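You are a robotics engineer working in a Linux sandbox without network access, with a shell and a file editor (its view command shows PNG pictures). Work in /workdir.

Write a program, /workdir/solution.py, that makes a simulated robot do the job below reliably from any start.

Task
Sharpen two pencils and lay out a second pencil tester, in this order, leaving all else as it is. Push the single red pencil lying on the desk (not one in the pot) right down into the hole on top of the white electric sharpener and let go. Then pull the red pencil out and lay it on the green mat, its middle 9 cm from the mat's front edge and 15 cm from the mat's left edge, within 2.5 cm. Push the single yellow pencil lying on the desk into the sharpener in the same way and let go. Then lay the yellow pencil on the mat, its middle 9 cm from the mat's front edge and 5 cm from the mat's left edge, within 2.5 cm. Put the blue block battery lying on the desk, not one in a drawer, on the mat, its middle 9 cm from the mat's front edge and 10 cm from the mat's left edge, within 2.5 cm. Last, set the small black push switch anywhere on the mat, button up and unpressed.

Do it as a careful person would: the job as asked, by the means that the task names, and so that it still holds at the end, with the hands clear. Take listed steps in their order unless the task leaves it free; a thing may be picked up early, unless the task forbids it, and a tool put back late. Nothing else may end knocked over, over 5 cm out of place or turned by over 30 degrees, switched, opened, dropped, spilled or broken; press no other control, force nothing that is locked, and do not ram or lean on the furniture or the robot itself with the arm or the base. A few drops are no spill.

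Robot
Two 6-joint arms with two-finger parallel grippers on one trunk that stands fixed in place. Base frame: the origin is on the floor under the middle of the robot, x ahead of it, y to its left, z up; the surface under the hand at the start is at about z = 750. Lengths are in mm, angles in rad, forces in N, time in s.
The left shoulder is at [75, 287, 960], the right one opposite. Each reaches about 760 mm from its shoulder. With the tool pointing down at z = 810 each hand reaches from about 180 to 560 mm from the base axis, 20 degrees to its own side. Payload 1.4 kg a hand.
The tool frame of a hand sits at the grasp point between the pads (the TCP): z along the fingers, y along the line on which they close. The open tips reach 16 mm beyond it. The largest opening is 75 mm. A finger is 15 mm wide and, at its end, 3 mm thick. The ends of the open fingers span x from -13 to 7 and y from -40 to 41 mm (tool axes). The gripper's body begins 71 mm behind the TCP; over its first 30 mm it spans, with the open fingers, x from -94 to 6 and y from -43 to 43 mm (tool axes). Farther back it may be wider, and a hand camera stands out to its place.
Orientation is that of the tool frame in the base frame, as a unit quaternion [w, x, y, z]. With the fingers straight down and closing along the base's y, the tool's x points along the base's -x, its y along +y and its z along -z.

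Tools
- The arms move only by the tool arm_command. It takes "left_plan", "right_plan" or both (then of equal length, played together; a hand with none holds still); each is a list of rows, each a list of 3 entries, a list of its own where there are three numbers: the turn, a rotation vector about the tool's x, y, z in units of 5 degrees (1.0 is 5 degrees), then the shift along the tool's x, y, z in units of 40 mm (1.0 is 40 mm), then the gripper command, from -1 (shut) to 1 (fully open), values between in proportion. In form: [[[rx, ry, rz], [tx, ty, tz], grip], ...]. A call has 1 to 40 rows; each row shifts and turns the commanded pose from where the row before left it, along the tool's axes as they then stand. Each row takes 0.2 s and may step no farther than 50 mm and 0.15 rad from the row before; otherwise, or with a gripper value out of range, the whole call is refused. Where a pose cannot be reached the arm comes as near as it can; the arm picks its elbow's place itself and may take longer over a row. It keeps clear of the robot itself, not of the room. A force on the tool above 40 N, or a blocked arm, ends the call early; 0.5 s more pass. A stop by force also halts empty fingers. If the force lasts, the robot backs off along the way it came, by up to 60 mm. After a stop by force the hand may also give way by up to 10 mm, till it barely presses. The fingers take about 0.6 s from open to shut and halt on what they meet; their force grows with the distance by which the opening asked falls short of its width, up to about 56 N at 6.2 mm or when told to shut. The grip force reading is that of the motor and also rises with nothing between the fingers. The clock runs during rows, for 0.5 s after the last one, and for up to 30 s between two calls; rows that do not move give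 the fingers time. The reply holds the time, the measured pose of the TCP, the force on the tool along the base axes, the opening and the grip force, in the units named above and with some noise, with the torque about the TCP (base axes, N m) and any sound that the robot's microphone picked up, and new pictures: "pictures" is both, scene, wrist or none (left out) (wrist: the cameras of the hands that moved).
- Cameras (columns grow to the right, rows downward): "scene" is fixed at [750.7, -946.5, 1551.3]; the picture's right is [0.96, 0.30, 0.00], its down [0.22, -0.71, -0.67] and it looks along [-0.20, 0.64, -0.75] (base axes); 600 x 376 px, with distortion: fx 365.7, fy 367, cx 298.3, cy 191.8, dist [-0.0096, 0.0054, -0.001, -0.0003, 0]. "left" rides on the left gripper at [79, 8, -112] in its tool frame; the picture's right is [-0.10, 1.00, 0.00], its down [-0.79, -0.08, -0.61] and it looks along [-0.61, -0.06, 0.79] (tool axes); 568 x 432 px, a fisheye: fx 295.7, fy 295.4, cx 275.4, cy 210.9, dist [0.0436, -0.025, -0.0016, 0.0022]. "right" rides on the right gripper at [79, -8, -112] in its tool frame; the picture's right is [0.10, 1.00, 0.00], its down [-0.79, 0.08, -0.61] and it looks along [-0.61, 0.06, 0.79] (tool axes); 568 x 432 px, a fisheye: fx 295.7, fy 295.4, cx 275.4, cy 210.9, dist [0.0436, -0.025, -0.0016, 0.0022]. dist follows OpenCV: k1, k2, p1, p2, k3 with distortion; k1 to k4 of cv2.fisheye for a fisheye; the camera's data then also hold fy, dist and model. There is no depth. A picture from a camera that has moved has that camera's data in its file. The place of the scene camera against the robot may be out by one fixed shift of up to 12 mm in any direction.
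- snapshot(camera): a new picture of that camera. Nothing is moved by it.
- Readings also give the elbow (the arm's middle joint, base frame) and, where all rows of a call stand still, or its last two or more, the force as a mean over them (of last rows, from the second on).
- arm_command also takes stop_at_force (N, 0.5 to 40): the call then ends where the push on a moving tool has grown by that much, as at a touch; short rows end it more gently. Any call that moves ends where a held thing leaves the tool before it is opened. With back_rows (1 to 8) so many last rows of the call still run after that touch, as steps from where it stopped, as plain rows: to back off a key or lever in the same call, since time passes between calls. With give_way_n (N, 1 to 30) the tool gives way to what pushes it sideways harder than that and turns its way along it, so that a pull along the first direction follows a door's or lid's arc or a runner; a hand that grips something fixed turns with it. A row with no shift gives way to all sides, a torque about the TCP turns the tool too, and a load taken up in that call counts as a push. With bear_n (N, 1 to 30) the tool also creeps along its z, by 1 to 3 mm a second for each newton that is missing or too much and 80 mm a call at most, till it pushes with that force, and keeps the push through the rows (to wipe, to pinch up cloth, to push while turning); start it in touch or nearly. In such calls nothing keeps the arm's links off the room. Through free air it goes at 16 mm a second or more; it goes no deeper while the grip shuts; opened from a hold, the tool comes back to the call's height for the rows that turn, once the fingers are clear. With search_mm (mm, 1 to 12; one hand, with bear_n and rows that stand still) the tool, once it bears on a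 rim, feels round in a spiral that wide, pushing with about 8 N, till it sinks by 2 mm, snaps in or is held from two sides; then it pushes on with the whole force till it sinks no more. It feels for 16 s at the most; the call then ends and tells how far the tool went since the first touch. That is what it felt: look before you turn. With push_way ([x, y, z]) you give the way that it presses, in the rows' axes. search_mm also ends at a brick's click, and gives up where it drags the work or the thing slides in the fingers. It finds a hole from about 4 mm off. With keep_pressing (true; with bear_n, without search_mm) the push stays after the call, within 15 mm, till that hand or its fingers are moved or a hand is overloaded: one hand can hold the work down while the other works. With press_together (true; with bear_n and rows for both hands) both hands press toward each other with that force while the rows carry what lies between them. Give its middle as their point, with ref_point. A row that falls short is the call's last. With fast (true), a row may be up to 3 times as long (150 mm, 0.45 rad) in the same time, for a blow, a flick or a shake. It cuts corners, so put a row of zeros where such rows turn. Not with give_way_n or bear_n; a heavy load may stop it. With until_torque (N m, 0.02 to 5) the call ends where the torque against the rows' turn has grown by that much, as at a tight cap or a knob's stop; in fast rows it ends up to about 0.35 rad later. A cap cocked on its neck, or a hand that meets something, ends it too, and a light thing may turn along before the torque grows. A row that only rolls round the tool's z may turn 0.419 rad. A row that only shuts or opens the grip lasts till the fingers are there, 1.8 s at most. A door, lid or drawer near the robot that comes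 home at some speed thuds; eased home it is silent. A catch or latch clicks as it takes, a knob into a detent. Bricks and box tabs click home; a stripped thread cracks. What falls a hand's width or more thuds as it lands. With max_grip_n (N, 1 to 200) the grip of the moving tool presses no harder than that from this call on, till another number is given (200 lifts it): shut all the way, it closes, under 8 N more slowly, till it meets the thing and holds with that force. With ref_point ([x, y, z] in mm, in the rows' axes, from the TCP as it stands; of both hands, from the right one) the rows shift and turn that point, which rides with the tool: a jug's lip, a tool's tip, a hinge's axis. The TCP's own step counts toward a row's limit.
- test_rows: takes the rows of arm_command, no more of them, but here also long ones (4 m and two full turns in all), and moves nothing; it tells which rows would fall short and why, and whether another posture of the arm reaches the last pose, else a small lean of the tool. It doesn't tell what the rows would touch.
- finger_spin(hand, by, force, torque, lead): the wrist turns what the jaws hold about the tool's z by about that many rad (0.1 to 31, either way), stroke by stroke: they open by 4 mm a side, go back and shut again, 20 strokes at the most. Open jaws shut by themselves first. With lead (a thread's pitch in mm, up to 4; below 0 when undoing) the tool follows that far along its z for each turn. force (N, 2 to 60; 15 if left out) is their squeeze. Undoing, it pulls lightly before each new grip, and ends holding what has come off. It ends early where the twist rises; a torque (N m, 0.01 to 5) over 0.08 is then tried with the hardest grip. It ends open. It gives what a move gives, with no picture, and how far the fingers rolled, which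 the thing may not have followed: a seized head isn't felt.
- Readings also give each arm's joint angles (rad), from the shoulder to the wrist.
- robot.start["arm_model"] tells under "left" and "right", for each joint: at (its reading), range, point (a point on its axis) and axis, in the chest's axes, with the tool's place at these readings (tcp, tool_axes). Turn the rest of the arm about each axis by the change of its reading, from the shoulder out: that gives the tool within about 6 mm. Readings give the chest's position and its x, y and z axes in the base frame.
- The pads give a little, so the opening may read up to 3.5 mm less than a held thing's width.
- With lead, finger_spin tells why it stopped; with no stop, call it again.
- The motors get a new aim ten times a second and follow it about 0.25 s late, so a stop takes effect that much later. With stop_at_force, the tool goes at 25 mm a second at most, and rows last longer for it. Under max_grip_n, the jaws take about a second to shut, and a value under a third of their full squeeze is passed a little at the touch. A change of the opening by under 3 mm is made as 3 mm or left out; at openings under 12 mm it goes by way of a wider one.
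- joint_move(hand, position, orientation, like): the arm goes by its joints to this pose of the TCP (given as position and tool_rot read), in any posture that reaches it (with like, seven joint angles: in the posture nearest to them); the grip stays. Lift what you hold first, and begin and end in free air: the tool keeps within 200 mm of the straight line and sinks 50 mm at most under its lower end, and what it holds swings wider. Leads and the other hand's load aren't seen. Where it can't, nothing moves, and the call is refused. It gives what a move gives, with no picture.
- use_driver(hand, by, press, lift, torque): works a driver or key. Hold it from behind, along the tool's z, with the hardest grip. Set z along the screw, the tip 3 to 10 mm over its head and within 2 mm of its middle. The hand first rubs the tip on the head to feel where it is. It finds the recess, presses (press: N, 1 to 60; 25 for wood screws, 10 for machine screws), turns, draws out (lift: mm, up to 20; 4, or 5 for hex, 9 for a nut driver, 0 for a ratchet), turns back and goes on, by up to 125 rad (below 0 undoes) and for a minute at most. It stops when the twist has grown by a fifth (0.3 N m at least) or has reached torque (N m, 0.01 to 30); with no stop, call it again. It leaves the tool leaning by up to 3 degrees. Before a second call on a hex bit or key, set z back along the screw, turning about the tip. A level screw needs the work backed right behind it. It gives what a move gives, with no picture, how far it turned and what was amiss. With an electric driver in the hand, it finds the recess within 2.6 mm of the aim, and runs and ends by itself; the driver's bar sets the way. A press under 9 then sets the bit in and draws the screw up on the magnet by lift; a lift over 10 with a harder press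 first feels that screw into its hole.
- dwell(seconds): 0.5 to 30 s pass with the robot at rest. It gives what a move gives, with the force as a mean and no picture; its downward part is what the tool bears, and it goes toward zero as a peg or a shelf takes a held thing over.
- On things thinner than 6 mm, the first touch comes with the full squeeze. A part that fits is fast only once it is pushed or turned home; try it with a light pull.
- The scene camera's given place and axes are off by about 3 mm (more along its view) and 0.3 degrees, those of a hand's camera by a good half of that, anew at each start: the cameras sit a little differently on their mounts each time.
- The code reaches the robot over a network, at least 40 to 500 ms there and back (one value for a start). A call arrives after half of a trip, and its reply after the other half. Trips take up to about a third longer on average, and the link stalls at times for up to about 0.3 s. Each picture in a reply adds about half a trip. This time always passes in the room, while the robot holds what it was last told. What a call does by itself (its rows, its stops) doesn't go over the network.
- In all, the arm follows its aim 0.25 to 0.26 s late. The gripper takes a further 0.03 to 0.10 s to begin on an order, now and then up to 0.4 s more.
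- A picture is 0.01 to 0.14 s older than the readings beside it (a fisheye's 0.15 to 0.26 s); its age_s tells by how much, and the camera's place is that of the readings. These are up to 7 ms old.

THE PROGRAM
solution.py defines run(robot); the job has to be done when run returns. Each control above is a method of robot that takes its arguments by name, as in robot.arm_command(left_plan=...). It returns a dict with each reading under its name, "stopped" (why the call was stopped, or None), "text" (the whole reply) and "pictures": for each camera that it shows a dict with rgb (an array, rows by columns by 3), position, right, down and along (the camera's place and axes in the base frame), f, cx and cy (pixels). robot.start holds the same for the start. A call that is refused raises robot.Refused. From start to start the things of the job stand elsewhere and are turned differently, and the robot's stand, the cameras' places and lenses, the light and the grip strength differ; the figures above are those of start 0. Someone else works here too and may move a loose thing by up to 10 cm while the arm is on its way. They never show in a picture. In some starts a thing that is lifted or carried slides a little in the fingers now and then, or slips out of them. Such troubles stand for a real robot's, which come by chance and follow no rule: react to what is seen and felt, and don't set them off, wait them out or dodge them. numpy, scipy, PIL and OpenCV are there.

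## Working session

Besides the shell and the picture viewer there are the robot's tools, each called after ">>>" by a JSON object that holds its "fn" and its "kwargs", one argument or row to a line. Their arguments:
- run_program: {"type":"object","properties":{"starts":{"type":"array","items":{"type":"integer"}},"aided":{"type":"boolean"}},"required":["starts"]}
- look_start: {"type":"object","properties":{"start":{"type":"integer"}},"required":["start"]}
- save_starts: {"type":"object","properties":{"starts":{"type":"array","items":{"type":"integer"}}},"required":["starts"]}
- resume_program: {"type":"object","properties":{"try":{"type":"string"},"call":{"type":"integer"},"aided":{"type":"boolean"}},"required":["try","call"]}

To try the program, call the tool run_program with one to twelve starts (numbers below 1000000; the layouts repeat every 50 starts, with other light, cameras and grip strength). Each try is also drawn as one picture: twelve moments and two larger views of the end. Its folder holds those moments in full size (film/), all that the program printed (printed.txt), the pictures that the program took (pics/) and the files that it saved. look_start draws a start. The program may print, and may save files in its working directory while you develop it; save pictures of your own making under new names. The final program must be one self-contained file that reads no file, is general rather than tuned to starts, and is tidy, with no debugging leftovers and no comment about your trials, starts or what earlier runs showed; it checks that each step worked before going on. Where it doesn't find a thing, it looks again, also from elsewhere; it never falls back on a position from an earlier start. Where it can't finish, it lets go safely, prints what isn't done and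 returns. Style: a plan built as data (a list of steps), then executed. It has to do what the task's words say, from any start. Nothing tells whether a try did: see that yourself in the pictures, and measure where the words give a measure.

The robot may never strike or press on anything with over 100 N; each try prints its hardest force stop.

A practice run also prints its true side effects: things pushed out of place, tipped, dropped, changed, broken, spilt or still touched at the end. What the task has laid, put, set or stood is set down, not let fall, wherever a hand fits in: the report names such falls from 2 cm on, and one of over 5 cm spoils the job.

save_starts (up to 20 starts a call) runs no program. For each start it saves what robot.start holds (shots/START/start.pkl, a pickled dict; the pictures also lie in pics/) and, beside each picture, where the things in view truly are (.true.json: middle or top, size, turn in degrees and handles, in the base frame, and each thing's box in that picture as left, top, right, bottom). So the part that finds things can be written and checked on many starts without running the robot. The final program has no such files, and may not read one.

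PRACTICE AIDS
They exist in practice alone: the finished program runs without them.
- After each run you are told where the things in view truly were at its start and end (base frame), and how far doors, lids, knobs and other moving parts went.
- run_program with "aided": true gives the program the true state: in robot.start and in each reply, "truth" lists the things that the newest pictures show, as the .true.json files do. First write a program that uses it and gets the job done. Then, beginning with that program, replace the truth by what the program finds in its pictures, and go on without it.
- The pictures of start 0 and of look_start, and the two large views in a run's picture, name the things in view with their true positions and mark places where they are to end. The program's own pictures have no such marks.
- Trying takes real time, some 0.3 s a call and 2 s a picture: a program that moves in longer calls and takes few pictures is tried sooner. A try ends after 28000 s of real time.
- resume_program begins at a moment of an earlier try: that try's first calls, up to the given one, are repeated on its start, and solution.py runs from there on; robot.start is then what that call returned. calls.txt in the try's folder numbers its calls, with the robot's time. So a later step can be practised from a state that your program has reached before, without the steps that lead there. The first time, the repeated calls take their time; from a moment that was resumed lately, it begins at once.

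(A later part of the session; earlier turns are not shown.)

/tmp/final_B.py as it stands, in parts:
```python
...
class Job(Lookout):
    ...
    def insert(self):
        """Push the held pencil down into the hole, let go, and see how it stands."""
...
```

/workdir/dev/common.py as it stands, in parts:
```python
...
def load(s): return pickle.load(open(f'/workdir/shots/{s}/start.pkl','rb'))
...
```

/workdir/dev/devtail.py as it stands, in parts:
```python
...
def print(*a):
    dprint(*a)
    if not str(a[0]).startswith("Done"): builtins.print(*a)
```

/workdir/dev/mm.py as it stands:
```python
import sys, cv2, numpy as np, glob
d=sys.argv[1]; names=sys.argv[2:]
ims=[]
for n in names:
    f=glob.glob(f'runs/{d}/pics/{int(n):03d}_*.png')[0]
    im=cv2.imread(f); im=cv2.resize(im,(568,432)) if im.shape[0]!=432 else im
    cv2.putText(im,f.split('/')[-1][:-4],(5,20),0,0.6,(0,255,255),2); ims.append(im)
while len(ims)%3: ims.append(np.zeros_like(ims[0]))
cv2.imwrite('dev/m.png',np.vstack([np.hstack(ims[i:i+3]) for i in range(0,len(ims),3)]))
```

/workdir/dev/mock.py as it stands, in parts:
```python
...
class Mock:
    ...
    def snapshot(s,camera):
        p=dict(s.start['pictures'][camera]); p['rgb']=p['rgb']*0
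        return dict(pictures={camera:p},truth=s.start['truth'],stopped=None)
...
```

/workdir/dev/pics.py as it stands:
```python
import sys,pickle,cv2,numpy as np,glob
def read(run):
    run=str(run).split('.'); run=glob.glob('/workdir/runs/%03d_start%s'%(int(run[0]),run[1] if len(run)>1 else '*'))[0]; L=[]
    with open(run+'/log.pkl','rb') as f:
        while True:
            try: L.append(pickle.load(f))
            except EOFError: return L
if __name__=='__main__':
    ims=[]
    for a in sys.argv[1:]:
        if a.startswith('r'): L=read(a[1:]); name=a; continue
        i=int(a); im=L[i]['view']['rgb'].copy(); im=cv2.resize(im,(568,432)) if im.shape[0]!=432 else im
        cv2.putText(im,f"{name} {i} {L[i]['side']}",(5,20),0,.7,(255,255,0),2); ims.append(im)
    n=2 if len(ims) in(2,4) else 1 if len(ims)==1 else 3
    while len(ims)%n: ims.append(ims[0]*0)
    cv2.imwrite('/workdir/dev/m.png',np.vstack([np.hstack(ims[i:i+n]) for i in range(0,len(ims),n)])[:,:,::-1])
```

View /workdir/dev/m.png

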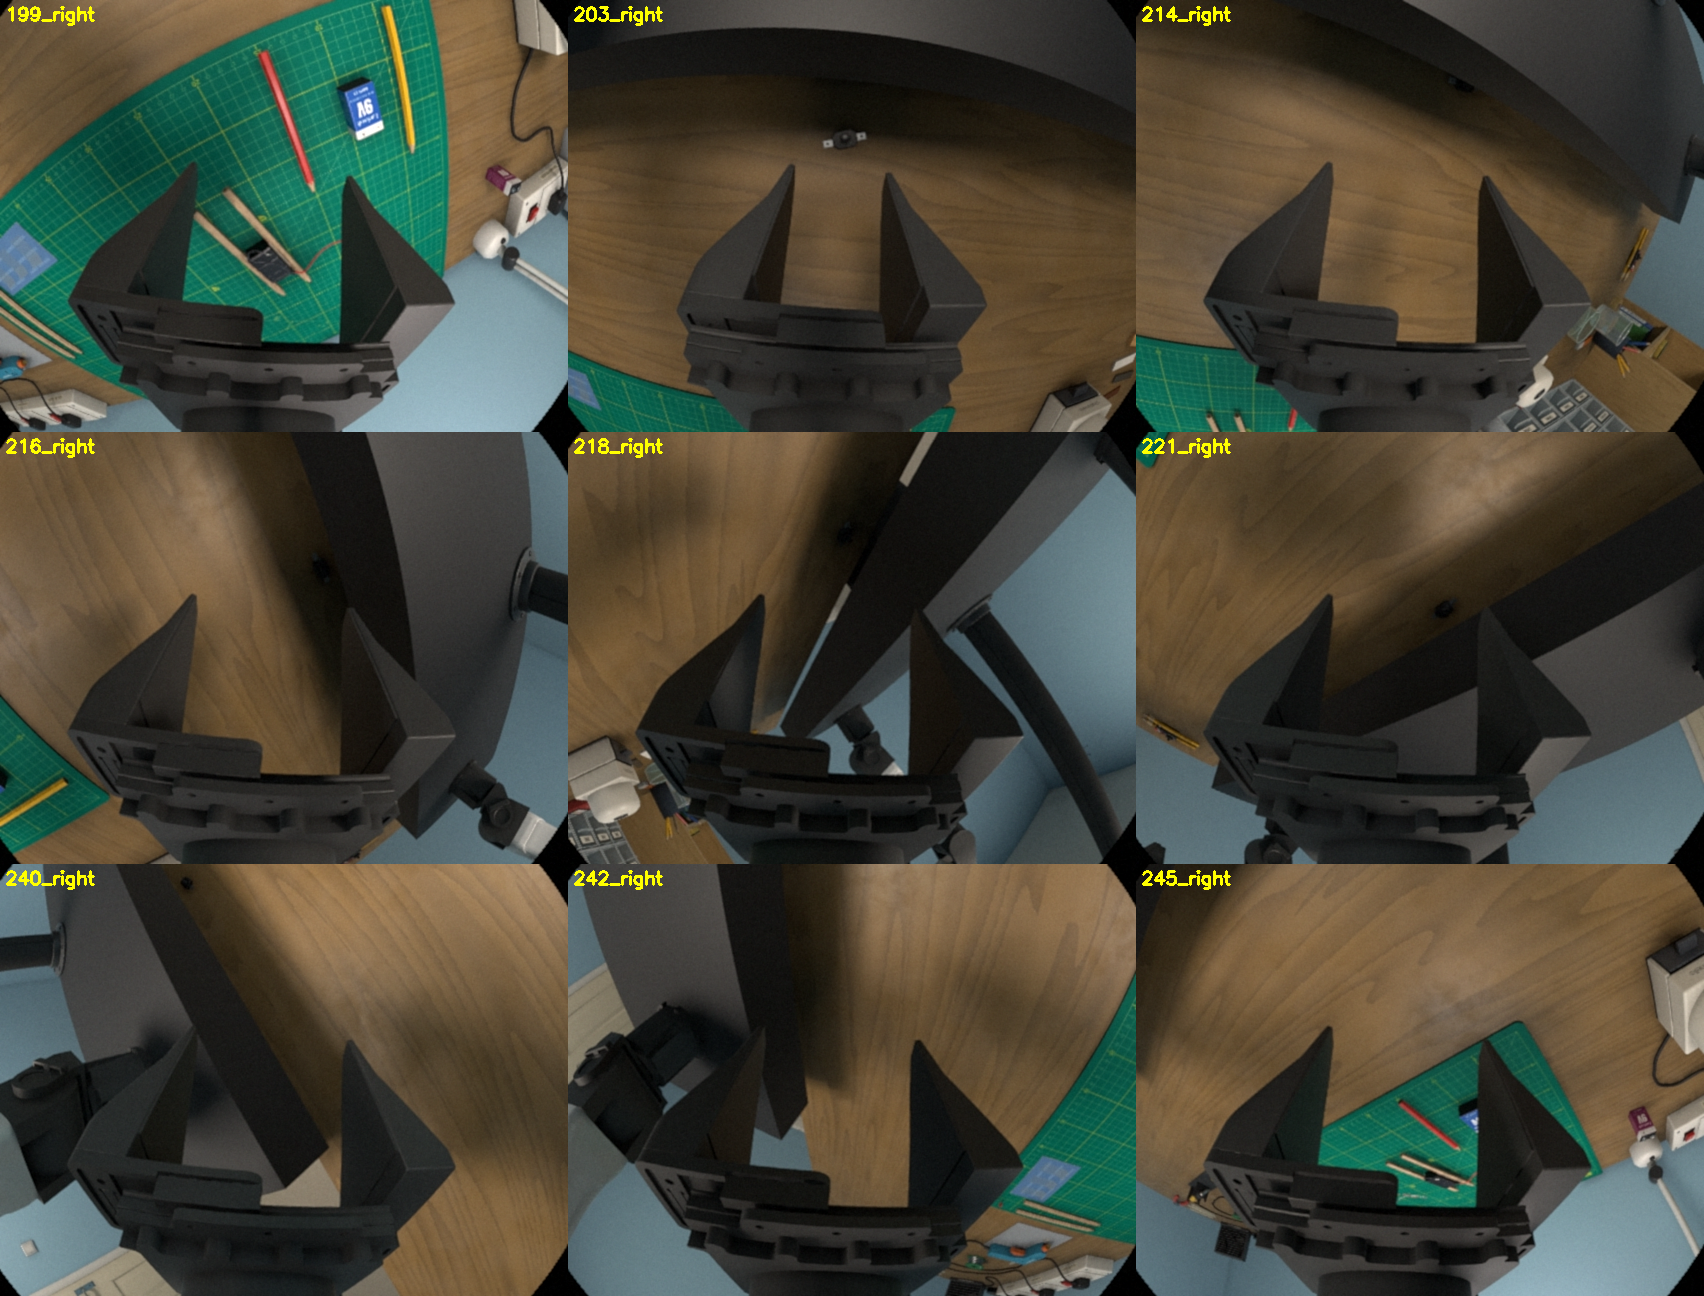

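```bash
cd /workdir && python3 - <<'EOF'
import sys; sys.path.insert(0,'/workdir/dev')
from pics import read
for r,ids in (('35.5440',range(41,46)),('35.5016',range(37,42))):
    L=read(r)
    for i in ids:
        print(r,i,round(L[i]['t']),L[i]['side'],L[i]['tool'][:3,3].round(),[(t['centre'],t['yaw']) for t in L[i]['truth'] if t['name']=='push switch'])
EOF
grep -n "pinch [0-9]\|slid" runs/*/dev.txt | cut -c1-130 | head -50; sed -n 150,175p runs/034_start5016/calls.txt | tr '\n' ';'; python3 dev/pics.py r35.5440 42 43 44 45
```

```text
35.5440 41 364 right [ 237. -102.  861.] [([206.0, -204.0, 753.0], -114.0)]
35.5440 42 369 right [ 490. -209.  869.] [([206.0, -204.0, 753.0], -114.0)]
35.5440 43 381 right [ 231. -198.  832.] [([206.0, -204.0, 753.0], -114.0)]
35.5440 44 396 right [ 236. -237.  852.] [([148.0, -176.0, 753.0], -120.0)]
35.5440 45 399 right [ 251. -193.  851.] [([148.0, -176.0, 753.0], -120.0)]
35.5016 37 292 right [ 300. -124.  853.] [([195.0, -137.0, 753.0], -72.0)]
35.5016 38 296 right [ 512. -190.  863.] [([195.0, -137.0, 753.0], -72.0)]
35.5016 39 309 right [ 242. -136.  832.] [([195.0, -137.0, 753.0], -72.0)]
35.5016 40 325 right [ 319. -172.  854.] [([269.0, -138.0, 753.0], -47.0)]
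35.5016 41 332 right [ 279. -136.  842.] [([269.0, -138.0, 753.0], -47.0)]
runs/022_start11/dev.txt:114:      pinch 16.0
runs/022_start11/dev.txt:115:      slid 16.0 [76.8 -0.1  1. ] [-2.9, 0.3, 0.9]
runs/022_start24/dev.txt:67:      pinch 16.1
runs/022_start24/dev.txt:68:      slid 16.1 [75.   0.3 -0.3] [-2.5, 0.0, 1.7]
runs/022_start27/dev.txt:63:      pinch 11.5
runs/022_start27/dev.txt:64:      slid 11.5 [75.  -2.4 -0. ] [-3.0, 0.9, 1.2]
runs/022_start3/dev.txt:54:      pinch 0.0
runs/022_start3/dev.txt:55:      slid 0.0 [ 3.3 -0.4  4. ] [1.6, 1.1, -0.2]
runs/023_start14/dev.txt:26:      pinch 11.5
runs/023_start14/dev.txt:27:      slid 11.5 [76.8 -0.2  0.6] [-3.6, 1.4, 1.3]
runs/023_start14/dev.txt:61:      pinch 0.0
runs/023_start14/dev.txt:62:      slid 0.0 [-5.8 -2.8 -0.6] [2.3, 0.4, -1.6]
runs/023_start33/dev.txt:70:      pinch 11.7
runs/023_start33/dev.txt:72:      slid 11.7 [74.7 -1.1 -0.4] [-3.7, -0.2, 2.1]
runs/023_start33/dev.txt:162:      pinch 0.0
runs/023_start33/dev.txt:163:      slid 0.0 [ 3.5 -0.5  3.6] [-0.4, 0.8, -0.6]
runs/023_start33/dev.txt:185:      pinch 0.0
runs/023_start33/dev.txt:186:      slid 0.0 [ 3.5 -1.   4.2] [1.8, 1.0, -2.3]
runs/023_start33/dev.txt:224:      pinch 0.0
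runs/023_start33/dev.txt:225:      slid 0.0 [ 7.4 -0.5  3.2] [1.9, 1.9, -1.6]
runs/023_start33/dev.txt:242:      pinch 0.0
runs/023_start33/dev.txt:243:      slid 0.0 [11.8  1.   3.5] [0.0, -0.4, -0.5]
runs/023_start33/dev.txt:290:      pinch 0.0
runs/023_start33/dev.txt:291:      slid 0.0 [10.8  0.8  2.6] [0.6, -0.8, -1.8]
runs/023_start33/dev.txt:309:      pinch 0.0
runs/023_start33/dev.txt:310:      slid 0.0 [12.6  0.7  2.2] [1.0, -0.9, -0.8]
runs/023_start33/dev.txt:327:      pinch 0.0
runs/023_start33/dev.txt:328:      slid 0.0 [15.8  2.1  1.8] [0.1, -0.8, -1.7]
runs/023_start33/dev.txt:353:      pinch 0.0
runs/023_start33/dev.txt:354:      slid 0.0 [13.3  0.8  2.4] [-0.1, 0.5, -1.5]
runs/023_start33/dev.txt:374:      pinch 0.0
runs/023_start33/dev.txt:375:      slid 0.0 [11.7  1.3  2.2] [0.5, -0.5, -1.5]
runs/023_start33/dev.txt:396:      pinch 0.0
runs/023_start33/dev.txt:397:      slid 0.0 [13.2 -1.   2.2] [1.2, 0.7, -1.6]
runs/023_start33/dev.txt:422:      pinch 0.0
runs/023_start33/dev.txt:423:      slid 0.0 [14.7  0.8  2.5] [0.5, 0.1, -1.0]
runs/023_start33/dev.txt:448:      pinch 0.0
runs/023_start33/dev.txt:449:      slid 0.0 [13.2  0.3  1.9] [-0.4, -0.5, 0.1]
runs/023_start38/dev.txt:76:      pinch 11.4
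runs/023_start38/dev.txt:77:      slid 11.4 [74.6  0.5  1.5] [-3.9, -1.1, 1.2]
runs/024_start1/dev.txt:46:      pinch 16.1
runs/024_start1/dev.txt:47:      slid 16.1 [66.3 -1.2  0.3] [-1.7, 1.4, 0.7]
runs/024_start25/dev.txt:37:      pinch 23.6
runs/024_start25/dev.txt:38:      slid 23.6 [69.9 -1.1 -3.4] [-4.1, -2.3, 0.7]
runs/024_start45/dev.txt:59:      pinch 11.4
runs/024_start45/dev.txt:60:      slid 11.4 [59.7  0.9  3.1] [-2.0, -0.1, 1.5]
runs/029_start16/dev.txt:180:      pinch 16.3
runs/029_start16/dev.txt:181:      slid 16.3 [72.9  1.1  3.4] [-3.1, -1.7, 1.6]
runs/033_start16/dev.txt:181:      pinch 0.0
runs/033_start16/dev.txt:182:      slid 0.0 [-3.3  0.   4.5] [-1.6, -0.7, 1.6]
150 294.2 s arm_command;151 295.2 s arm_command;152 296.9 s arm_command;153 298.1 s arm_command;154 299.0 s arm_command;155 300.3 s arm_command;156 301.6 s arm_command;157 303.1 s arm_command;158 304.3 s arm_command;159 304.5 s snapshot;160 307.6 s arm_command;161 307.8 s snapshot;162 310.2 s arm_command;163 310.4 s snapshot;164 313.6 s arm_command;165 313.8 s snapshot;166 317.7 s arm_command;167 317.9 s snapshot;168 327.4 s arm_command;169 330.5 s arm_command;170 330.6 s snapshot;171 333.2 s arm_command;172 334.3 s arm_command;173 336.1 s arm_command;174 337.4 s arm_command;175 338.2 s arm_command;
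```

View /workdir/dev/m.png

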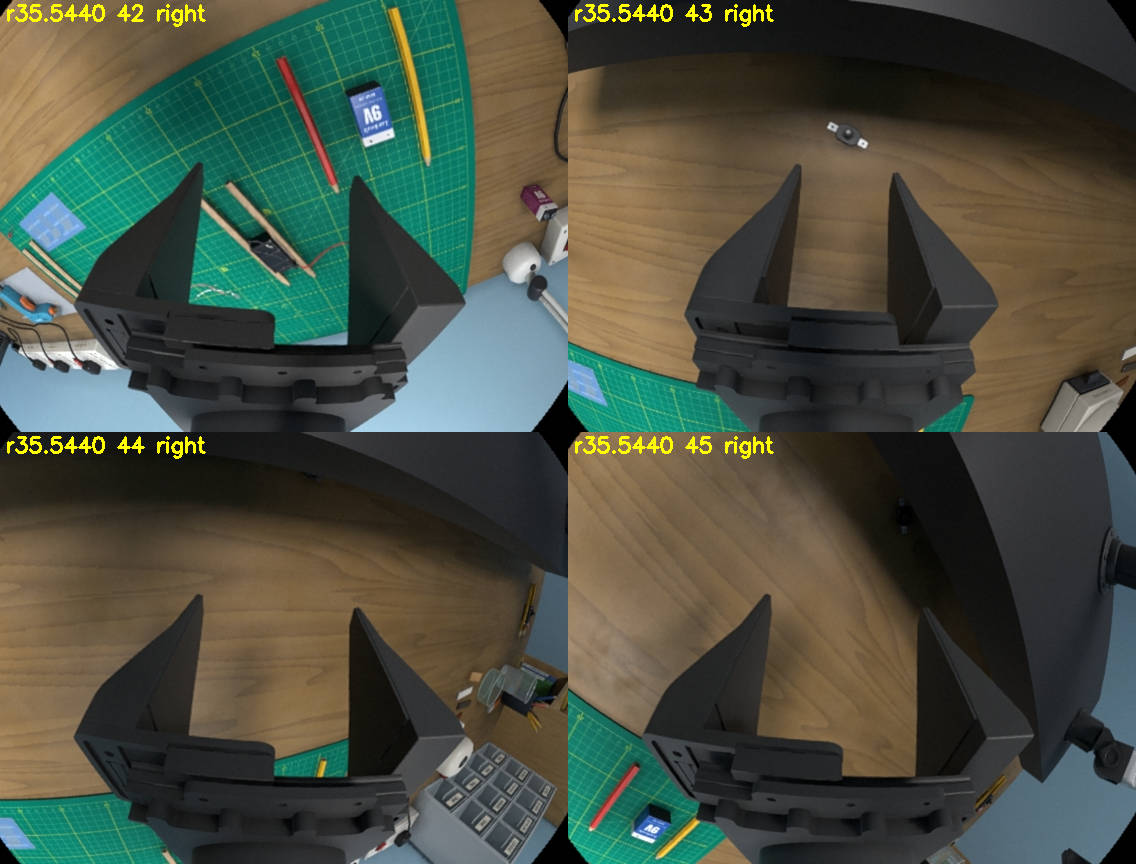

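```bash
cd /workdir && awk '$2>368 && $2<398' runs/035_start5440/calls.txt | tr '\n' ';'; echo; for r in 012_start1 016_start4 018_start15 019_start22 025_start30 025_start6 028_start4012 033_start16 033_start28 021_start1544 021_start1645; do echo -n "$r: "; grep "notice push switch" runs/$r/dev.txt | awk '$4>0.8' | sed 's/.*switch [0-9.]* //' | uniq | tr -s ' ' | head -6 | tr '\n' ' '; echo; done | cut -c1-200
cat > solution.py <<'EOF'
def show(r, tag):
    print(tag, r.get("time"), [(t["centre"], t["yaw"]) for t in r.get("truth", []) if t["name"] == "push switch"], r.get("right_gripper_width"))
def run(robot):
    show(robot.snapshot(camera="right"), "right")
    show(robot.snapshot(camera="scene"), "scene")
EOF
```

```text
178 368.9 s arm_command;179 369.1 s snapshot;180 378.2 s arm_command;181 381.2 s arm_command;182 381.4 s snapshot;183 384.3 s arm_command;184 386.1 s arm_command;185 387.2 s arm_command;186 388.1 s arm_command;187 389.6 s arm_command;188 391.0 s arm_command;189 392.9 s arm_command;190 395.5 s arm_command;191 395.7 s snapshot;
012_start1: [-224.4 -119.5 0. ] 61  [-225.5 -122. 0. ] 63  [-252.9 -189. 0. ] 61  [-255.6 -191.1 0. ] 59  [-256.9 -191. 0. ] 59  [-256.5 -191.2 0. ] 59  
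016_start4: [-205.3 -165.3 0. ] -44  [-204.6 -165.3 0. ] -44  [-260.6 -182.5 0. ] -30  [-262.8 -181.9 0. ] -32  [-261.4 -180.9 0. ] -27  [ 40.5 -186. 3. ] 91  
018_start15: [-83.5 -54.9 0. ] -64  [-82.6 -54.6 0. ] -64  [-83.2 -54.5 0. ] -64  [-84.2 -55.8 0. ] -64  [-82.4 -54.5 0. ] -64  [-86. 42.1 0. ] -76  
019_start22: [-182.4 -60.3 0. ] 51  [-184. -60.7 0. ] 51  [-241.1 -35. 0. ] 51  [-243.8 -35.7 0. ] 51  [-243.2 -34.7 0. ] 52  [ 43. -180.5 3. ] -91  
025_start30: [-156.4 -131.8 0. ] -27  [-155.8 -132.7 0. ] -25  [-155.3 -133.8 0. ] -25  [ -71.1 -142.6 0. ] -13  [ -70.7 -143.2 0. ] -15  [ -70.5 -144.2 0. ] -15  
025_start6: [-102.8 -213.2 0. ] -76  [-102.8 -215.2 0. ] -76  [-103.2 -215.3 0. ] -76  [ -73. -266.8 0. ] 47  [ -73. -265.5 0. ] 47  [ -72.7 -264.6 0. ] 47  
028_start4012: [ -93. -181. 0.] 36  [ -92.8 -180.3 0. ] 36  [-105.5 -94.1 0. ] 38  [-105.9 -94.5 0. ] 38  [-105.9 -93.2 0. ] 38  [ 38. -178.5 3. ] -2  
033_start16: [-246.8 -137.2 0. ] -72  [-187.2 -147.3 0. ] -72  [-186. -146.5 0. ] -72  [-186.8 -147.7 0. ] -72  [ 40.5 -178. 3. ] 2  [ 40.5 -177. 3. ] 2  
033_start28: [-119.7 -173. 0. ] -13  [-119.5 -173.6 0. ] -13  [-119.6 -174. 0. ] -13  [-183.5 -192.1 0. ] -2  [-203.5 -196.1 0. ] -2  [-203.5 -197.1 0. ] -2  
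021_start1544: [ -84. -163.3 0. ] -49  [ -84.1 -164.6 0. ] -47  [ -84.1 -163.3 0. ] -47  [-53.1 -82.8 0. ] -78  [-52.1 -82.6 0. ] -78  [ 40. -201.5 3. ] 2  
021_start1645: [-199.9 -159.5 0. ] -13  [-198.7 -158.8 0. ] -13  [-271.5 -217. 0. ] -7  [-271. -217.6 0. ] -7  [-271.5 -216.6 0. ] -7  [-271.2 -217.2 0. ] -6  
```

>>> {"fn": "resume_program", "kwargs": {
  "try": "035_start5440",
  "call": 186,
  "aided": true
}}

```text
start 5440: the program ran to its end; ended at 389 s after 2 calls; force stops 0; side effects: none; picture: runs/036_start5440/film.png
truly, at the start (base frame, mm): blunt pencil middle [349.0, -54.0, 753.0], turned 0.0 degrees; sharpener hole top [490.0, 120.0, 810.0], turned -90.0 degrees; craft mat middle [666.0, -350.0, 751.0], turned -90.0 degrees; blunt pencil middle [332.0, 24.0, 753.0], turned 180.0 degrees; block battery middle [374.0, -150.0, 759.0], turned -90.0 degrees; push switch middle [206.0, -204.0, 753.0], turned -114.0 degrees; electric pencil sharpener middle [490.0, 120.0, 798.0], turned -90.0 degrees; shavings drawer middle [475.0, 120.0, 764.0], slid to 0.0 (shut 0.0, open 48.0); beech block middle [403.0, 261.0, 754.0], turned -103.0 degrees; acrylic bar middle [437.0, 244.0, 752.0], turned -88.0 degrees; steel bar middle [471.0, 268.0, 752.0], turned -96.0 degrees; glued pencil middle [627.0, -268.0, 762.0], turned 9.0 degrees; copper strip middle [505.0, 250.0, 751.0], turned -81.0 degrees; glued pencil middle [631.0, -302.0, 762.0], turned 9.0 degrees; taped battery middle [644.0, -282.0, 762.0], turned -81.0 degrees; release card middle [501.0, -530.0, 753.0], turned -87.0 degrees
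truly, at the end (base frame, mm): blunt pencil middle [536.0, -195.0, 756.0], turned 0.0 degrees; sharpener hole top [489.0, 120.0, 810.0], turned -90.0 degrees; craft mat middle [666.0, -350.0, 751.0], turned -90.0 degrees; blunt pencil middle [535.0, -105.0, 756.0], turned 0.0 degrees; block battery middle [534.0, -147.0, 762.0], turned -90.0 degrees; push switch middle [148.0, -176.0, 753.0], turned -120.0 degrees; tester button middle [267.0, 500.0, 777.0], slid to -0.0 (shut 0.0, open 2.0); finished pencil tester middle [272.0, 500.0, 762.0], turned -90.0 degrees; beech block middle [403.0, 261.0, 754.0], turned -103.0 degrees; glass test dish middle [445.0, 370.0, 765.0], turned -90.0 degrees; water beaker middle [440.0, 475.0, 796.0], turned -90.0 degrees; acrylic bar middle [437.0, 244.0, 752.0], turned -88.0 degrees; steel bar middle [471.0, 268.0, 752.0], turned -96.0 degrees; copper strip middle [505.0, 250.0, 751.0], turned -81.0 degrees; roll of clear tape middle [420.0, 565.0, 759.0], turned -90.0 degrees; electric pencil sharpener middle [489.0, 120.0, 798.0], turned -90.0 degrees
truly, parts that move: shavings drawer slides from 0 (shut) to 48 (open) mm: 0 at the start, 0 to 0 on the way, 0 at the end; tester button slides from 0 (shut) to 2 (open) mm: -0 at the start, -0 to -0 on the way, -0 at the end; top right parts cabinet drawer slides from 0 (shut) to 125 (open) mm: 0 at the start, 0 to 0 on the way, 0 at the end
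right None [([148.0, -176.0, 753.0], -120.0)] None
scene None [([148.0, -176.0, 753.0], -120.0)] None
```

```bash
cd /workdir && sed -n 1,112p runs/035_start5440/dev.txt | grep -v "press\|sight" | cut -c1-170; sed -n 156,180p runs/035_start5440/dev.txt | grep -v "press" | cut -c1-170; cat runs/034_start5440/pics/069_right.json | head -c 900
```

```text
      look 0 left 0 [-15.4   6.7  -5.9] [-0.5 -1.6 -1.5] [1.1 1.  1.2]
      look 1 right 0 [2.6 2.9 6.5] [-0.8  6.7 -0. ] [0.7 1.  0.9]
      look 2 left 5 [1.1 5.6 0.5] [ 0.5 -0.2 -0.4] [0.2 0.2 0.3]
      notice red pencil 0.5 [-99.   -3.5   0.5] 0 0.3
      notice yellow pencil 0.91 [-99.5  74.5   0.5] 0 0.0
      notice block battery 0.33 [-67.8 -97.6  14. ] -7 
      notice push switch 0.56 [ 170.4 -101.     3. ] 30 
      notice sharpener's hole 0.41 [-35.5  95.5  94. ] 0 
      look 3 left 11 [-2.2 -2.5 -0.8] [-0.  -0.1  0.3] [0.3 0.3 0.4]
      notice yellow pencil 0.02 [154.  172.    0.5] 0 0.0
      notice block battery 0.78 [-68.5 -99.   14. ] 0 
      notice push switch 0.61 [ 188.4 -217.9    3. ] 8 
      notice sharpener's hole 0.3 [189.   69.5  94. ] 0 
      look 4 left 18 [-0.6  1.6  0.3] [-0.1  0.1  0.1] [0.3 0.3 0.3]
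      notice yellow pencil 0.86 [-104.    74.     0.5] 0 -0.17
      notice push switch 0.56 [-29.7  54.5   0. ] -66 
      notice sharpener's hole 0.26 [212.5 123.   94. ] 0 
      look 5 right 28 [3.9 1.3 4.9] [-0.3  0.6 -0. ] [0.2 0.3 0.3]
      notice push switch 0.64 [-46. -97.   0.] -91 
      notice sharpener's hole 0.87 [ 49.5 174.5  94. ] 0 
      look 6 right 31 [0.4 0.5 0.9] [-0.1  0.   0. ] [0.2 0.3 0.3]
      notice push switch 0.6 [ -46.5 -102.     0. ] -91 
      notice sharpener's hole 0.87 [ 49.5 171.5  94. ] 0 
      look 7 right 35 [-0.8  4.3  1. ] [0.1 0.4 0.3] [0.4 0.5 0.4]
      notice push switch 0.63 [-50.5 -98.    0. ] -91 
Done: look over the desk
    grip red pencil left cost 1.59 z [ 0.28  0.   -0.96] x -1.0 along -11.0 [ 52.  47.  86.  38. 102.  52.]
      slack 0.88 0.69 
      look 8 left 48 [ 1.1  1.7 -0.7] [ 0.1  0.  -0.1] [0.6 0.7 0.6]
      notice red pencil 0.94 [-98.5  -4.1   0.5] 0 0.2
      notice block battery 1.07 [-69.  -99.6  14. ] -2 
      notice push switch 0.6 [-41.4 -35.1   0. ] -17 
      notice yellow pencil 0.95 [-98.5  74.4   0.5] 0 -0.3
      look 9 left 52 [1.5 0.7 0.2] [-0.1  0.1 -0.2] [0.9 0.9 0.6]
      notice red pencil 0.93 [-97.   -3.5   0.5] 0 0.28
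      shut 6.6 51.7
      slack 0.23 0.23 upright
      look 10 left 69 [-0.6  0.2 -0.3] [-0.3  0.1 -0.1] [0.7 0.5 0.7]
      look 11 right 76 no fit
      look 12 right 80 [1.7 1.5 1.7] [-0.4 -0.4 -0.1] [0.5 0.4 0.6]
      ring 0.82 [ 44.  166.5  94. ]
      ring 0.79 [ 48.  171.5  94. ]
      ring 0.82 [ 44.  166.5  94. ]
      ring 0.79 [ 48.  171.5  94. ]
      in hand [-4.6 -3.9  2.7] [-0.8  0.8  0. ]
      look 13 right 83 [ 0.4 -0.1  0.2] [0.1 0.1 0.1] [0.5 0.4 0.6]
      ring 0.8 [ 48. 171.  94.]
      near [-0.8  0.3  8.6] [-1.1  1.1  8. ]
      in 4 [-0.8  0.5 -6.3] [-1.0, -0.7, 1.6]
      in 13 [ -1.6   0.1 -14.3] [-1.2, 0.7, 0.9]
      look 14 left 100 [-0.9 -1.3  0.1] [-0.1 -0.2  0. ] [0.7 0.5 0.7]
      look 15 right 100 [-0.1  0.5 -0.2] [-0.2 -0.1 -0.1] [0.5 0.4 0.6]
      ring 0.83 [ 48.  171.5  94. ]
      standing (array([  2.9,  -2.7, -51.1]), array([ 0.02, -0.02, -1.  ]), array([17.8,  1.5, -2. ]))
Done: push the red pencil into the sharpener
    grip red pencil right cost 2.36 z [ 0.41  0.   -0.91] x -0.9 along -11.0 [ 29.  65.  54.  35.  27. 110.]
      slack 0.13 0.26 upright
      look 16 right 122 no fit
      standing (array([ 11. ,  -0.7, -36.8]), array([ 0.02, -0.02, -1.  ]), array([32. , -9.7, -3.4]))
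Trouble: the red pencil does not show in the sharpener
      where ['attempt:1569', 'lay:1548', 'pick_up:1236', 'take:1285', 'pull_out:1330', 'lose:1126'] [[-10.0, -7.0, 105.0, 83.0, 90.0, -9.0], [26.0, 64.0, 52.0, 44.0, 27.0
      look 17 left 134 [0.4 1.1 0.8] [-0.3 -0.   0.4] [0.9 0.9 0.9]
      look 18 left 141 [ 1.   0.9 -1.4] [-0.3  0.3  0.1] [0.9 1.1 1.4]
      ring 0.72 [ 47. 171.  94.]
      ring 0.84 [ 51. 171.  94.]
      ring 0.72 [ 47. 171.  94.]
      ring 0.84 [ 51. 171.  94.]
      standing (array([ -0.6,   0. , -37.2]), array([ 0.01, -0.01, -1.  ]), array([31.9, -0.6,  1.1]))
    grip red pencil right cost 3.06 z [ 0.41  0.   -0.91] x -0.9 along -43.0 [ 29.  62.  52.  38.  27. 111.]
      slack 0.11 0.24 upright
      look 19 right 157 no fit
      standing (array([  8.4,   0.7, -37.5]), array([ 0.01, -0.01, -1.  ]), array([31.4, -7.8, -1.6]))
      own view [9.  0.7 0. ] [ 0.  0. -0.]
Trouble: the red pencil cannot be drawn out from this side
      where ['attempt:1569', 'lay:1548', 'pick_up:1236', 'take:1285', 'pull_out:1336'] [[-10.0, -7.0, 104.0, 83.0, 90.0, -9.0], [26.0, 63.0, 48.0, 48.0, 26.0, 104.0]]
    grip red pencil right cost 3.21 z [ 0.41  0.   -0.91] x -0.9 along -11.0 [ 29.  65.  54.  33.  27. 111.]
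      slack 0.12 0.25 upright
      look 20 right 164 no fit
      standing (array([  2.8,  -7.8, -42.9]), array([-0.02, -0.02, -1.  ]), array([26. , -1. , -7.7]))
      own view [ 5.8 -7.2 -0. ] [-0.4  1.9 -0. ]
      shut 5.9 51.7
      slack 1.24 1.18 
      look 21 right 182 [ 1.9  1.7 -1.5] [0.3 0.  0. ] [0.1 0.1 0.1]
      look 22 right 196 [ 1.  -1.1 -0.3] [ 0.1  0.  -0.2] [0.1 0.2 0.1]
      notice red pencil 0.91 [  88.5 -145.     3.5] 0 0.25
Done: lay the red pencil on the mat
    grip yellow pencil right cost 3.38 z [ 0.53  0.   -0.85] x -0.8 along -5.0 [ 29.  62.  56.  35.  32. 108.]
      slack 0.17 0.28 upright
      look 31 right 264 no fit
      sight 0.87 [-0.5  6.   0. ]
      sight 0.87 [0. 0. 0.]
      standing (array([  7.9,   1.7, -36.5]), array([ 0.02,  0.05, -1.  ]), array([38.3, -6.6, -2.5]))
      own view [5.7 1.6 0. ] [-0.1  0.9  0. ]
Trouble: the yellow pencil cannot be drawn out from this side
      where ['attempt:1569', 'lay:1548', 'pick_up:1236', 'take:1285', 'pull_out:1336'] [[-10.0, -7.0, 104.0, 83.0, 90.0, -9.0], [26.0, 61.0, 54.0, 44.0, 31.0, 102.0]]
    grip yellow pencil left cost 3.41 z [ 0.53  0.   -0.85] x -0.8 along -37.0 [ 3. 40. 86. 49. 35. 96.]
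      slack 0.38 0.49 upright
      look 32 left 279 [0.4 2.3 0.1] [-0.   0.1  0.1] [0.8 0.6 0.8]
      sight 0.7 [ 2.5  0.  -0. ]
      sight 0.69 [ 1.5 -0.  -0. ]
      standing (array([  3.3,   1.8, -37.6]), array([ 0.04,  0.05, -1.  ]), array([37.2,  1.9,  0. ]))
      own view [-0.1  1.5  0. ] [-0. -0. -0.]
      shut 6.6 52.0
      slack 0.48 0.69 
      look 33 left 295 [0.9 0.  0.8] [-0.2  0.1 -0.2] [0.2 0.2 0.2]
      look 34 left 309 [ 0.5 -0.1 -0.1] [ 0.   0.1 -0.1] [0.2 0.2 0.2]
      notice yellow pencil 0.91 [ 90.  -54.5   3.5] 0 0.15
Done: lay the yellow pencil on the mat
    grip block battery right cost 0.28 z [ 0.14  0.   -0.99] x -1.0 along 0.0 [ 27.  29. 119.  18.  94.  29.]
{"position": [490.1, 22.2, 1039.6], "right": [0.9055, 0.3697, 0.2085], "down": [0.4244, -0.7968, -0.43], "along": [0.0072, 0.4779, -0.8784], "f": 295.7, "cx": 275.4, "cy": 210.9, "fy": 295.4, "dist": [0.0436, -0.025, -0.0016, 0.0022], "model": "fisheye", "age_s": 0.221}
```

```bash
cd /workdir && for r in 034_start5204 034_start5605; do ls runs/$r/pics | grep png | sed 's/.png//' | head -32 | tr '\n' ' '; echo; done; sed -n '/Done: push the red/,/Done: lay the red/p' runs/035_start5204/dev.txt | cut -c1-170;  sed -n '/Done: push the red/,/Done: lay the red/p' runs/035_start5605/dev.txt | cut -c1-170
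```

```text
000_left 000_right 000_scene 004_left 007_left 010_left 014_right 017_right 020_right 026_left 028_left 042_left 045_right 048_right 056_right 069_left 070_right 076_right 089_right 099_right 103_right 105_right 115_right 125_right 129_right 131_right 139_right 142_left 144_left 146_left 157_right 158_left 
000_left 000_right 000_scene 004_left 007_left 010_left 014_right 017_right 020_right 026_left 028_left 038_left 041_right 043_right 046_right 058_left 059_right 064_left 075_left 085_left 091_right 093_right 102_right 112_right 116_right 118_right 129_right 132_left 134_left 138_left 151_right 152_left 
Done: push the red pencil into the sharpener
    grip red pencil right cost 9.79 z [-0.14  0.   -0.99] x 1.0 along -26.0 [ 27.  68.  72. -66.  28.  15.]
      slack 0.38 0.28 upright
      look 16 right 112 no fit
      sight 0.94 [-0. -1. -0.]
      sight 0.94 [0. 0. 0.]
      standing (array([ -1.5,   0.3, -37. ]), array([ 0.  , -0.02, -1.  ]), array([32. ,  1.6,  1. ]))
      own view [-1.  -0.1  0. ] [-0. -0.  0.]
      shut 6.7 53.7
      slack 0.21 0.34 
      look 17 right 127 [-0.4  2.  -2.7] [0.1 0.4 0.2] [0.1 0.1 0.1]
      press 3 [ 0.7 -0.6 -0.1] [-7.7, -0.3, 2.0]
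      press 6 [ 0.7 -0.6 -0.3] [2.0, -1.0, 3.9]
      look 18 right 138 [-0.2  0.5 -1.1] [0.1 0.  0.2] [0.1 0.1 0.1]
      notice red pencil 0.93 [ 103.8 -150.8    3.5] -22 -0.27
Done: lay the red pencil on the mat
Done: push the red pencil into the sharpener
    grip red pencil left cost 5.41 z [ 0.53  0.   -0.85] x -0.8 along -43.0 [ -7.  34. 102.  33.  28. 100.]
      slack 0.32 0.45 upright
      look 16 left 116 [-1.2  2.9 -0.2] [-0.2 -0.2  0.2] [0.7 0.5 0.9]
      sight 0.7 [ 2.  1. -0.]
      sight 0.69 [ 0.5  0.  -0. ]
      standing (array([ -1.7,  -0.5, -37.5]), array([ 0.04, -0.05, -1.  ]), array([31.6, -2.8, -1.9]))
      own view [-1.2  0.7 -0. ] [-0. -0.  0.]
      shut 6.8 56.1
      slack 0.38 0.66 
      look 17 left 132 [ 0.5  0.1 -0. ] [-0.1  0.   0. ] [0.1 0.2 0.2]
      press 3 [ 1.2 -1.4  1.5] [-4.5, 5.0, 2.9]
      press 6 [ 3.3 -3.1  0.7] [-4.7, 5.3, 4.8]
      look 18 left 143 [ 0.4  0.7 -1. ] [-0.   0.1 -0.1] [0.1 0.2 0.2]
      notice red pencil 0.91 [  85.5 -159.     3.5] -1 0.18
Done: lay the red pencil on the mat
```

```bash
cd /workdir && python3 dev/mm.py 034_start5204 76 89 99 && cp dev/m.png /tmp/a.png && python3 dev/mm.py 034_start5605 64 75 85 && python3 -c "
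import cv2,numpy as np
cv2.imwrite('dev/m.png',np.vstack([cv2.imread('/tmp/a.png'),cv2.imread('dev/m.png')]))"
```

```text
(no output)
```

View /workdir/dev/m.png

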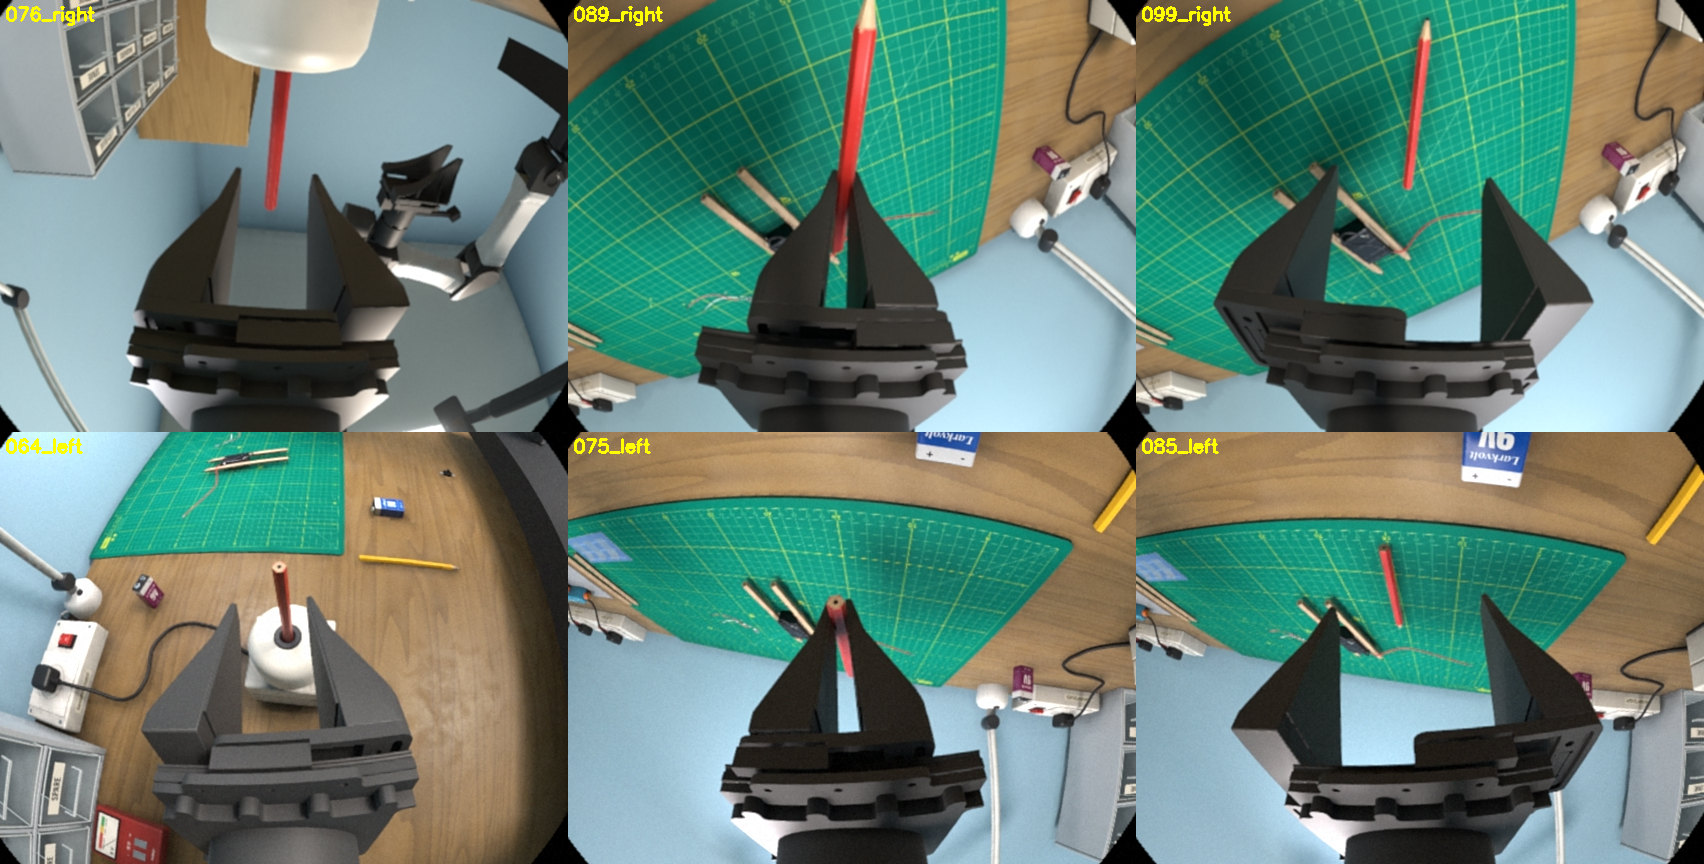

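```bash
cd /workdir && python3 dev/mm.py 034_start5440 229 231 247 250 252 268 273 288 293; awk '$2>505 && $2<600 {printf "%s %s %s;", $1,$2,substr($4,1,4)}' runs/034_start5440/calls.txt; for n in 210 226 229 231 250 252 271 273 291 293; do python3 -c "
import json;d=json.load(open('runs/034_start5440/pics/${n}_right.json'));print($n,d['position'],d['along'],d['right'])"; done
```

```text
152 505.2 arm_;153 511.7 arm_;154 511.9 snap;155 513.7 arm_;156 514.9 arm_;157 516.0 arm_;158 517.1 arm_;159 519.2 arm_;160 520.4 arm_;161 521.5 arm_;162 522.6 arm_;163 523.8 arm_;164 524.9 arm_;165 526.0 arm_;166 527.4 arm_;167 529.1 arm_;168 531.3 arm_;169 532.8 arm_;170 538.1 arm_;171 538.4 snap;172 540.8 arm_;173 542.0 arm_;174 543.1 arm_;175 544.3 arm_;176 545.5 arm_;177 546.6 arm_;178 547.7 arm_;179 549.5 arm_;180 551.0 arm_;181 551.9 arm_;182 553.3 arm_;183 555.0 arm_;184 556.8 arm_;185 558.3 arm_;186 558.5 snap;187 563.0 arm_;188 564.5 arm_;189 564.7 snap;190 567.5 arm_;191 567.7 snap;192 569.8 arm_;193 571.0 arm_;194 572.1 arm_;195 573.3 arm_;196 574.5 arm_;197 575.6 arm_;198 577.4 arm_;199 578.9 arm_;200 580.6 arm_;201 581.8 arm_;202 583.1 arm_;203 584.4 arm_;204 586.5 arm_;205 589.3 arm_;206 589.5 snap;207 593.3 arm_;208 595.7 arm_;209 596.0 snap;210 598.7 arm_;211 598.9 snap;210 [434.4, -217.3, 939.3] [0.765, 0.0016, -0.644] [0.2359, 0.9298, 0.2827]
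226 [435.8, -224.1, 943.3] [0.7737, -0.0022, -0.6335] [0.2334, 0.9306, 0.2819]
229 [429.3, -147.1, 911.1] [0.8459, -0.2232, -0.4845] [0.276, 0.9603, 0.0394]
231 [453.6, -154.4, 863.3] [0.8614, -0.2264, -0.4547] [0.2806, 0.9582, 0.0545]
250 [426.1, -145.7, 893.7] [0.9002, -0.2508, -0.3561] [0.2802, 0.9595, 0.0326]
252 [458.3, -153.0, 848.0] [0.9137, -0.2438, -0.3252] [0.272, 0.9613, 0.0434]
271 [406.2, -146.5, 869.5] [0.9265, -0.2928, -0.2365] [0.3066, 0.9515, 0.0227]
273 [445.6, -158.5, 828.4] [0.9367, -0.2877, -0.1996] [0.2995, 0.9536, 0.0311]
291 [445.3, -161.6, 919.0] [0.8304, -0.288, -0.4771] [0.3513, 0.9351, 0.0472]
293 [463.5, -169.7, 860.3] [0.8409, -0.2865, -0.4592] [0.3492, 0.9354, 0.0558]
```

View /workdir/dev/m.png

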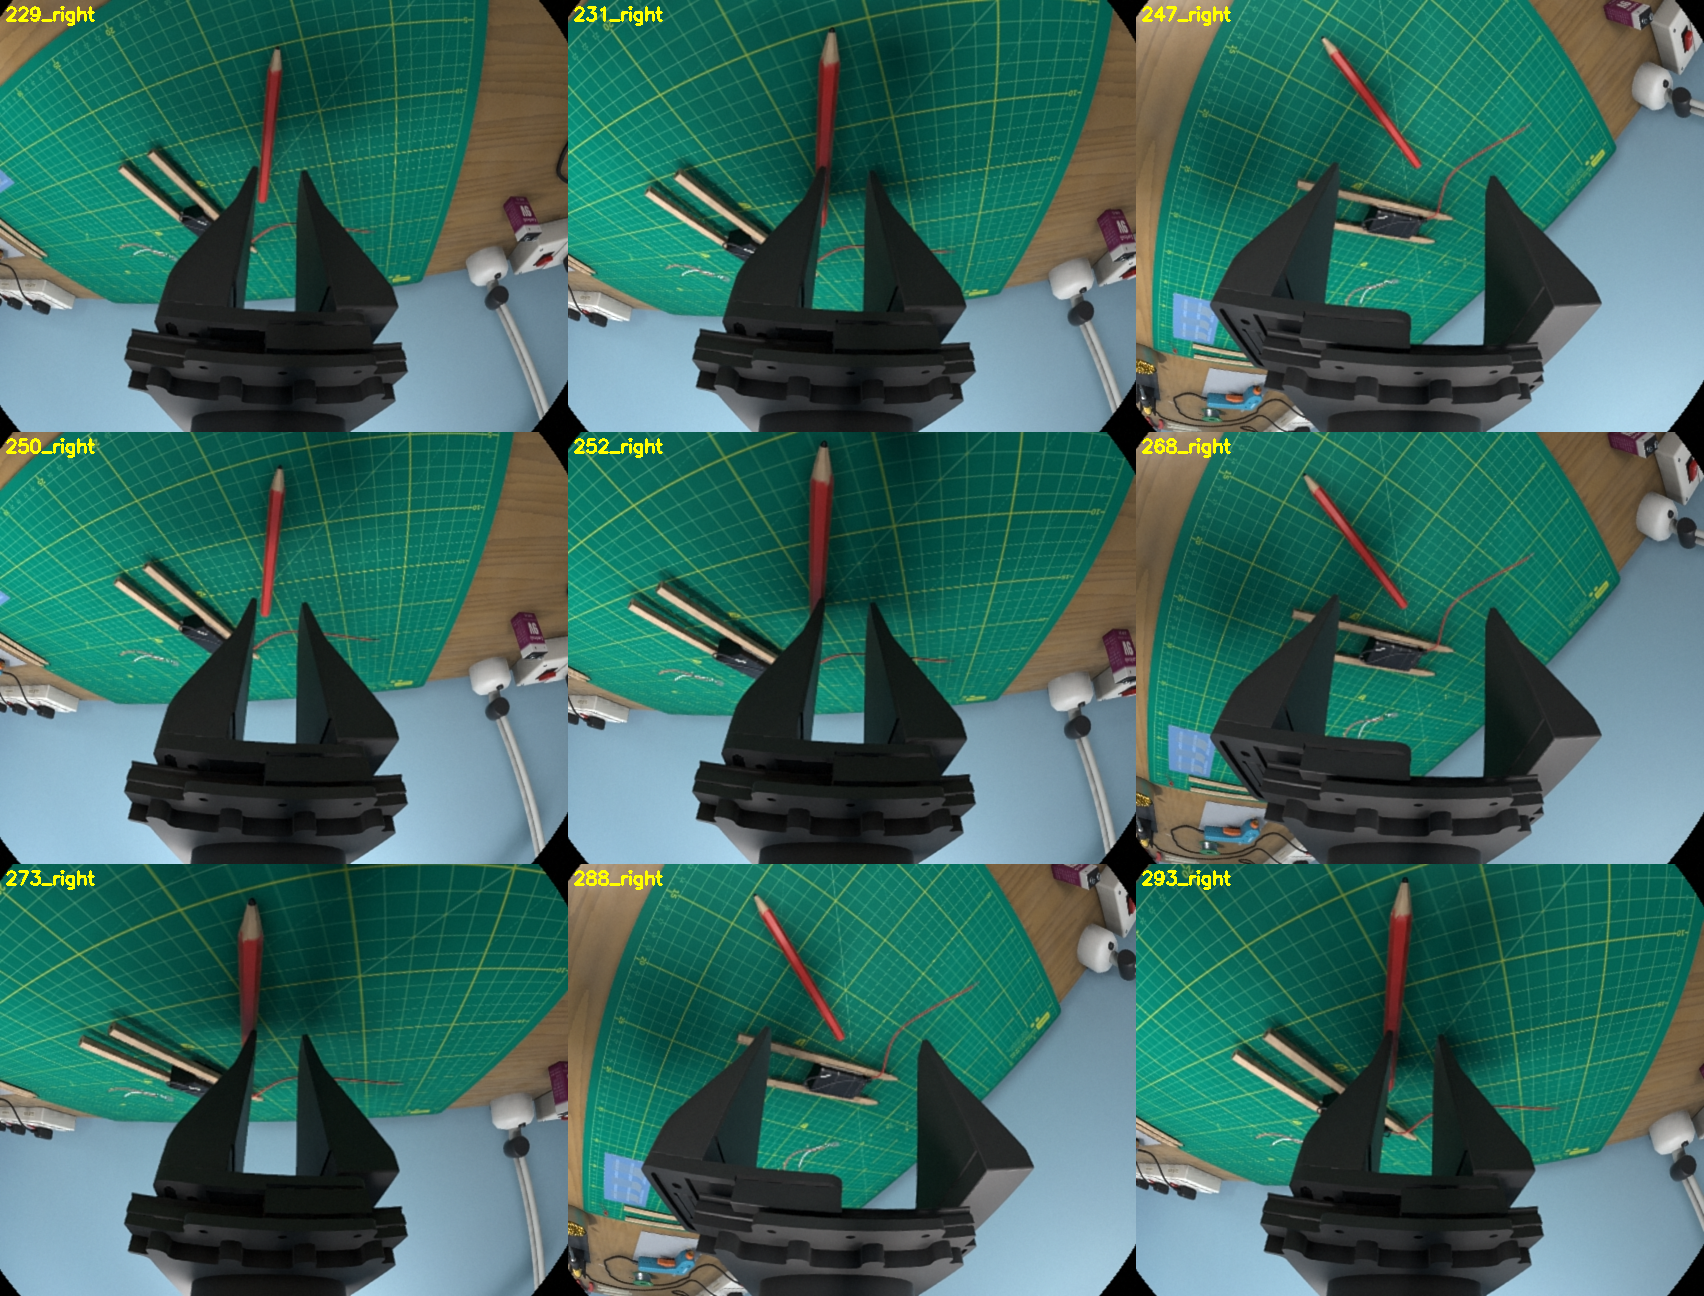

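>>> {"fn": "save_starts", "kwargs": {
  "starts": [5440,5016,5709]
}}

```text
shots/5440: start.pkl, pics/000_scene.true.json, pics/000_right.true.json, pics/000_left.true.json
shots/5016: start.pkl, pics/000_scene.true.json, pics/000_right.true.json, pics/000_left.true.json
shots/5709: start.pkl, pics/000_scene.true.json, pics/000_right.true.json, pics/000_left.true.json
```

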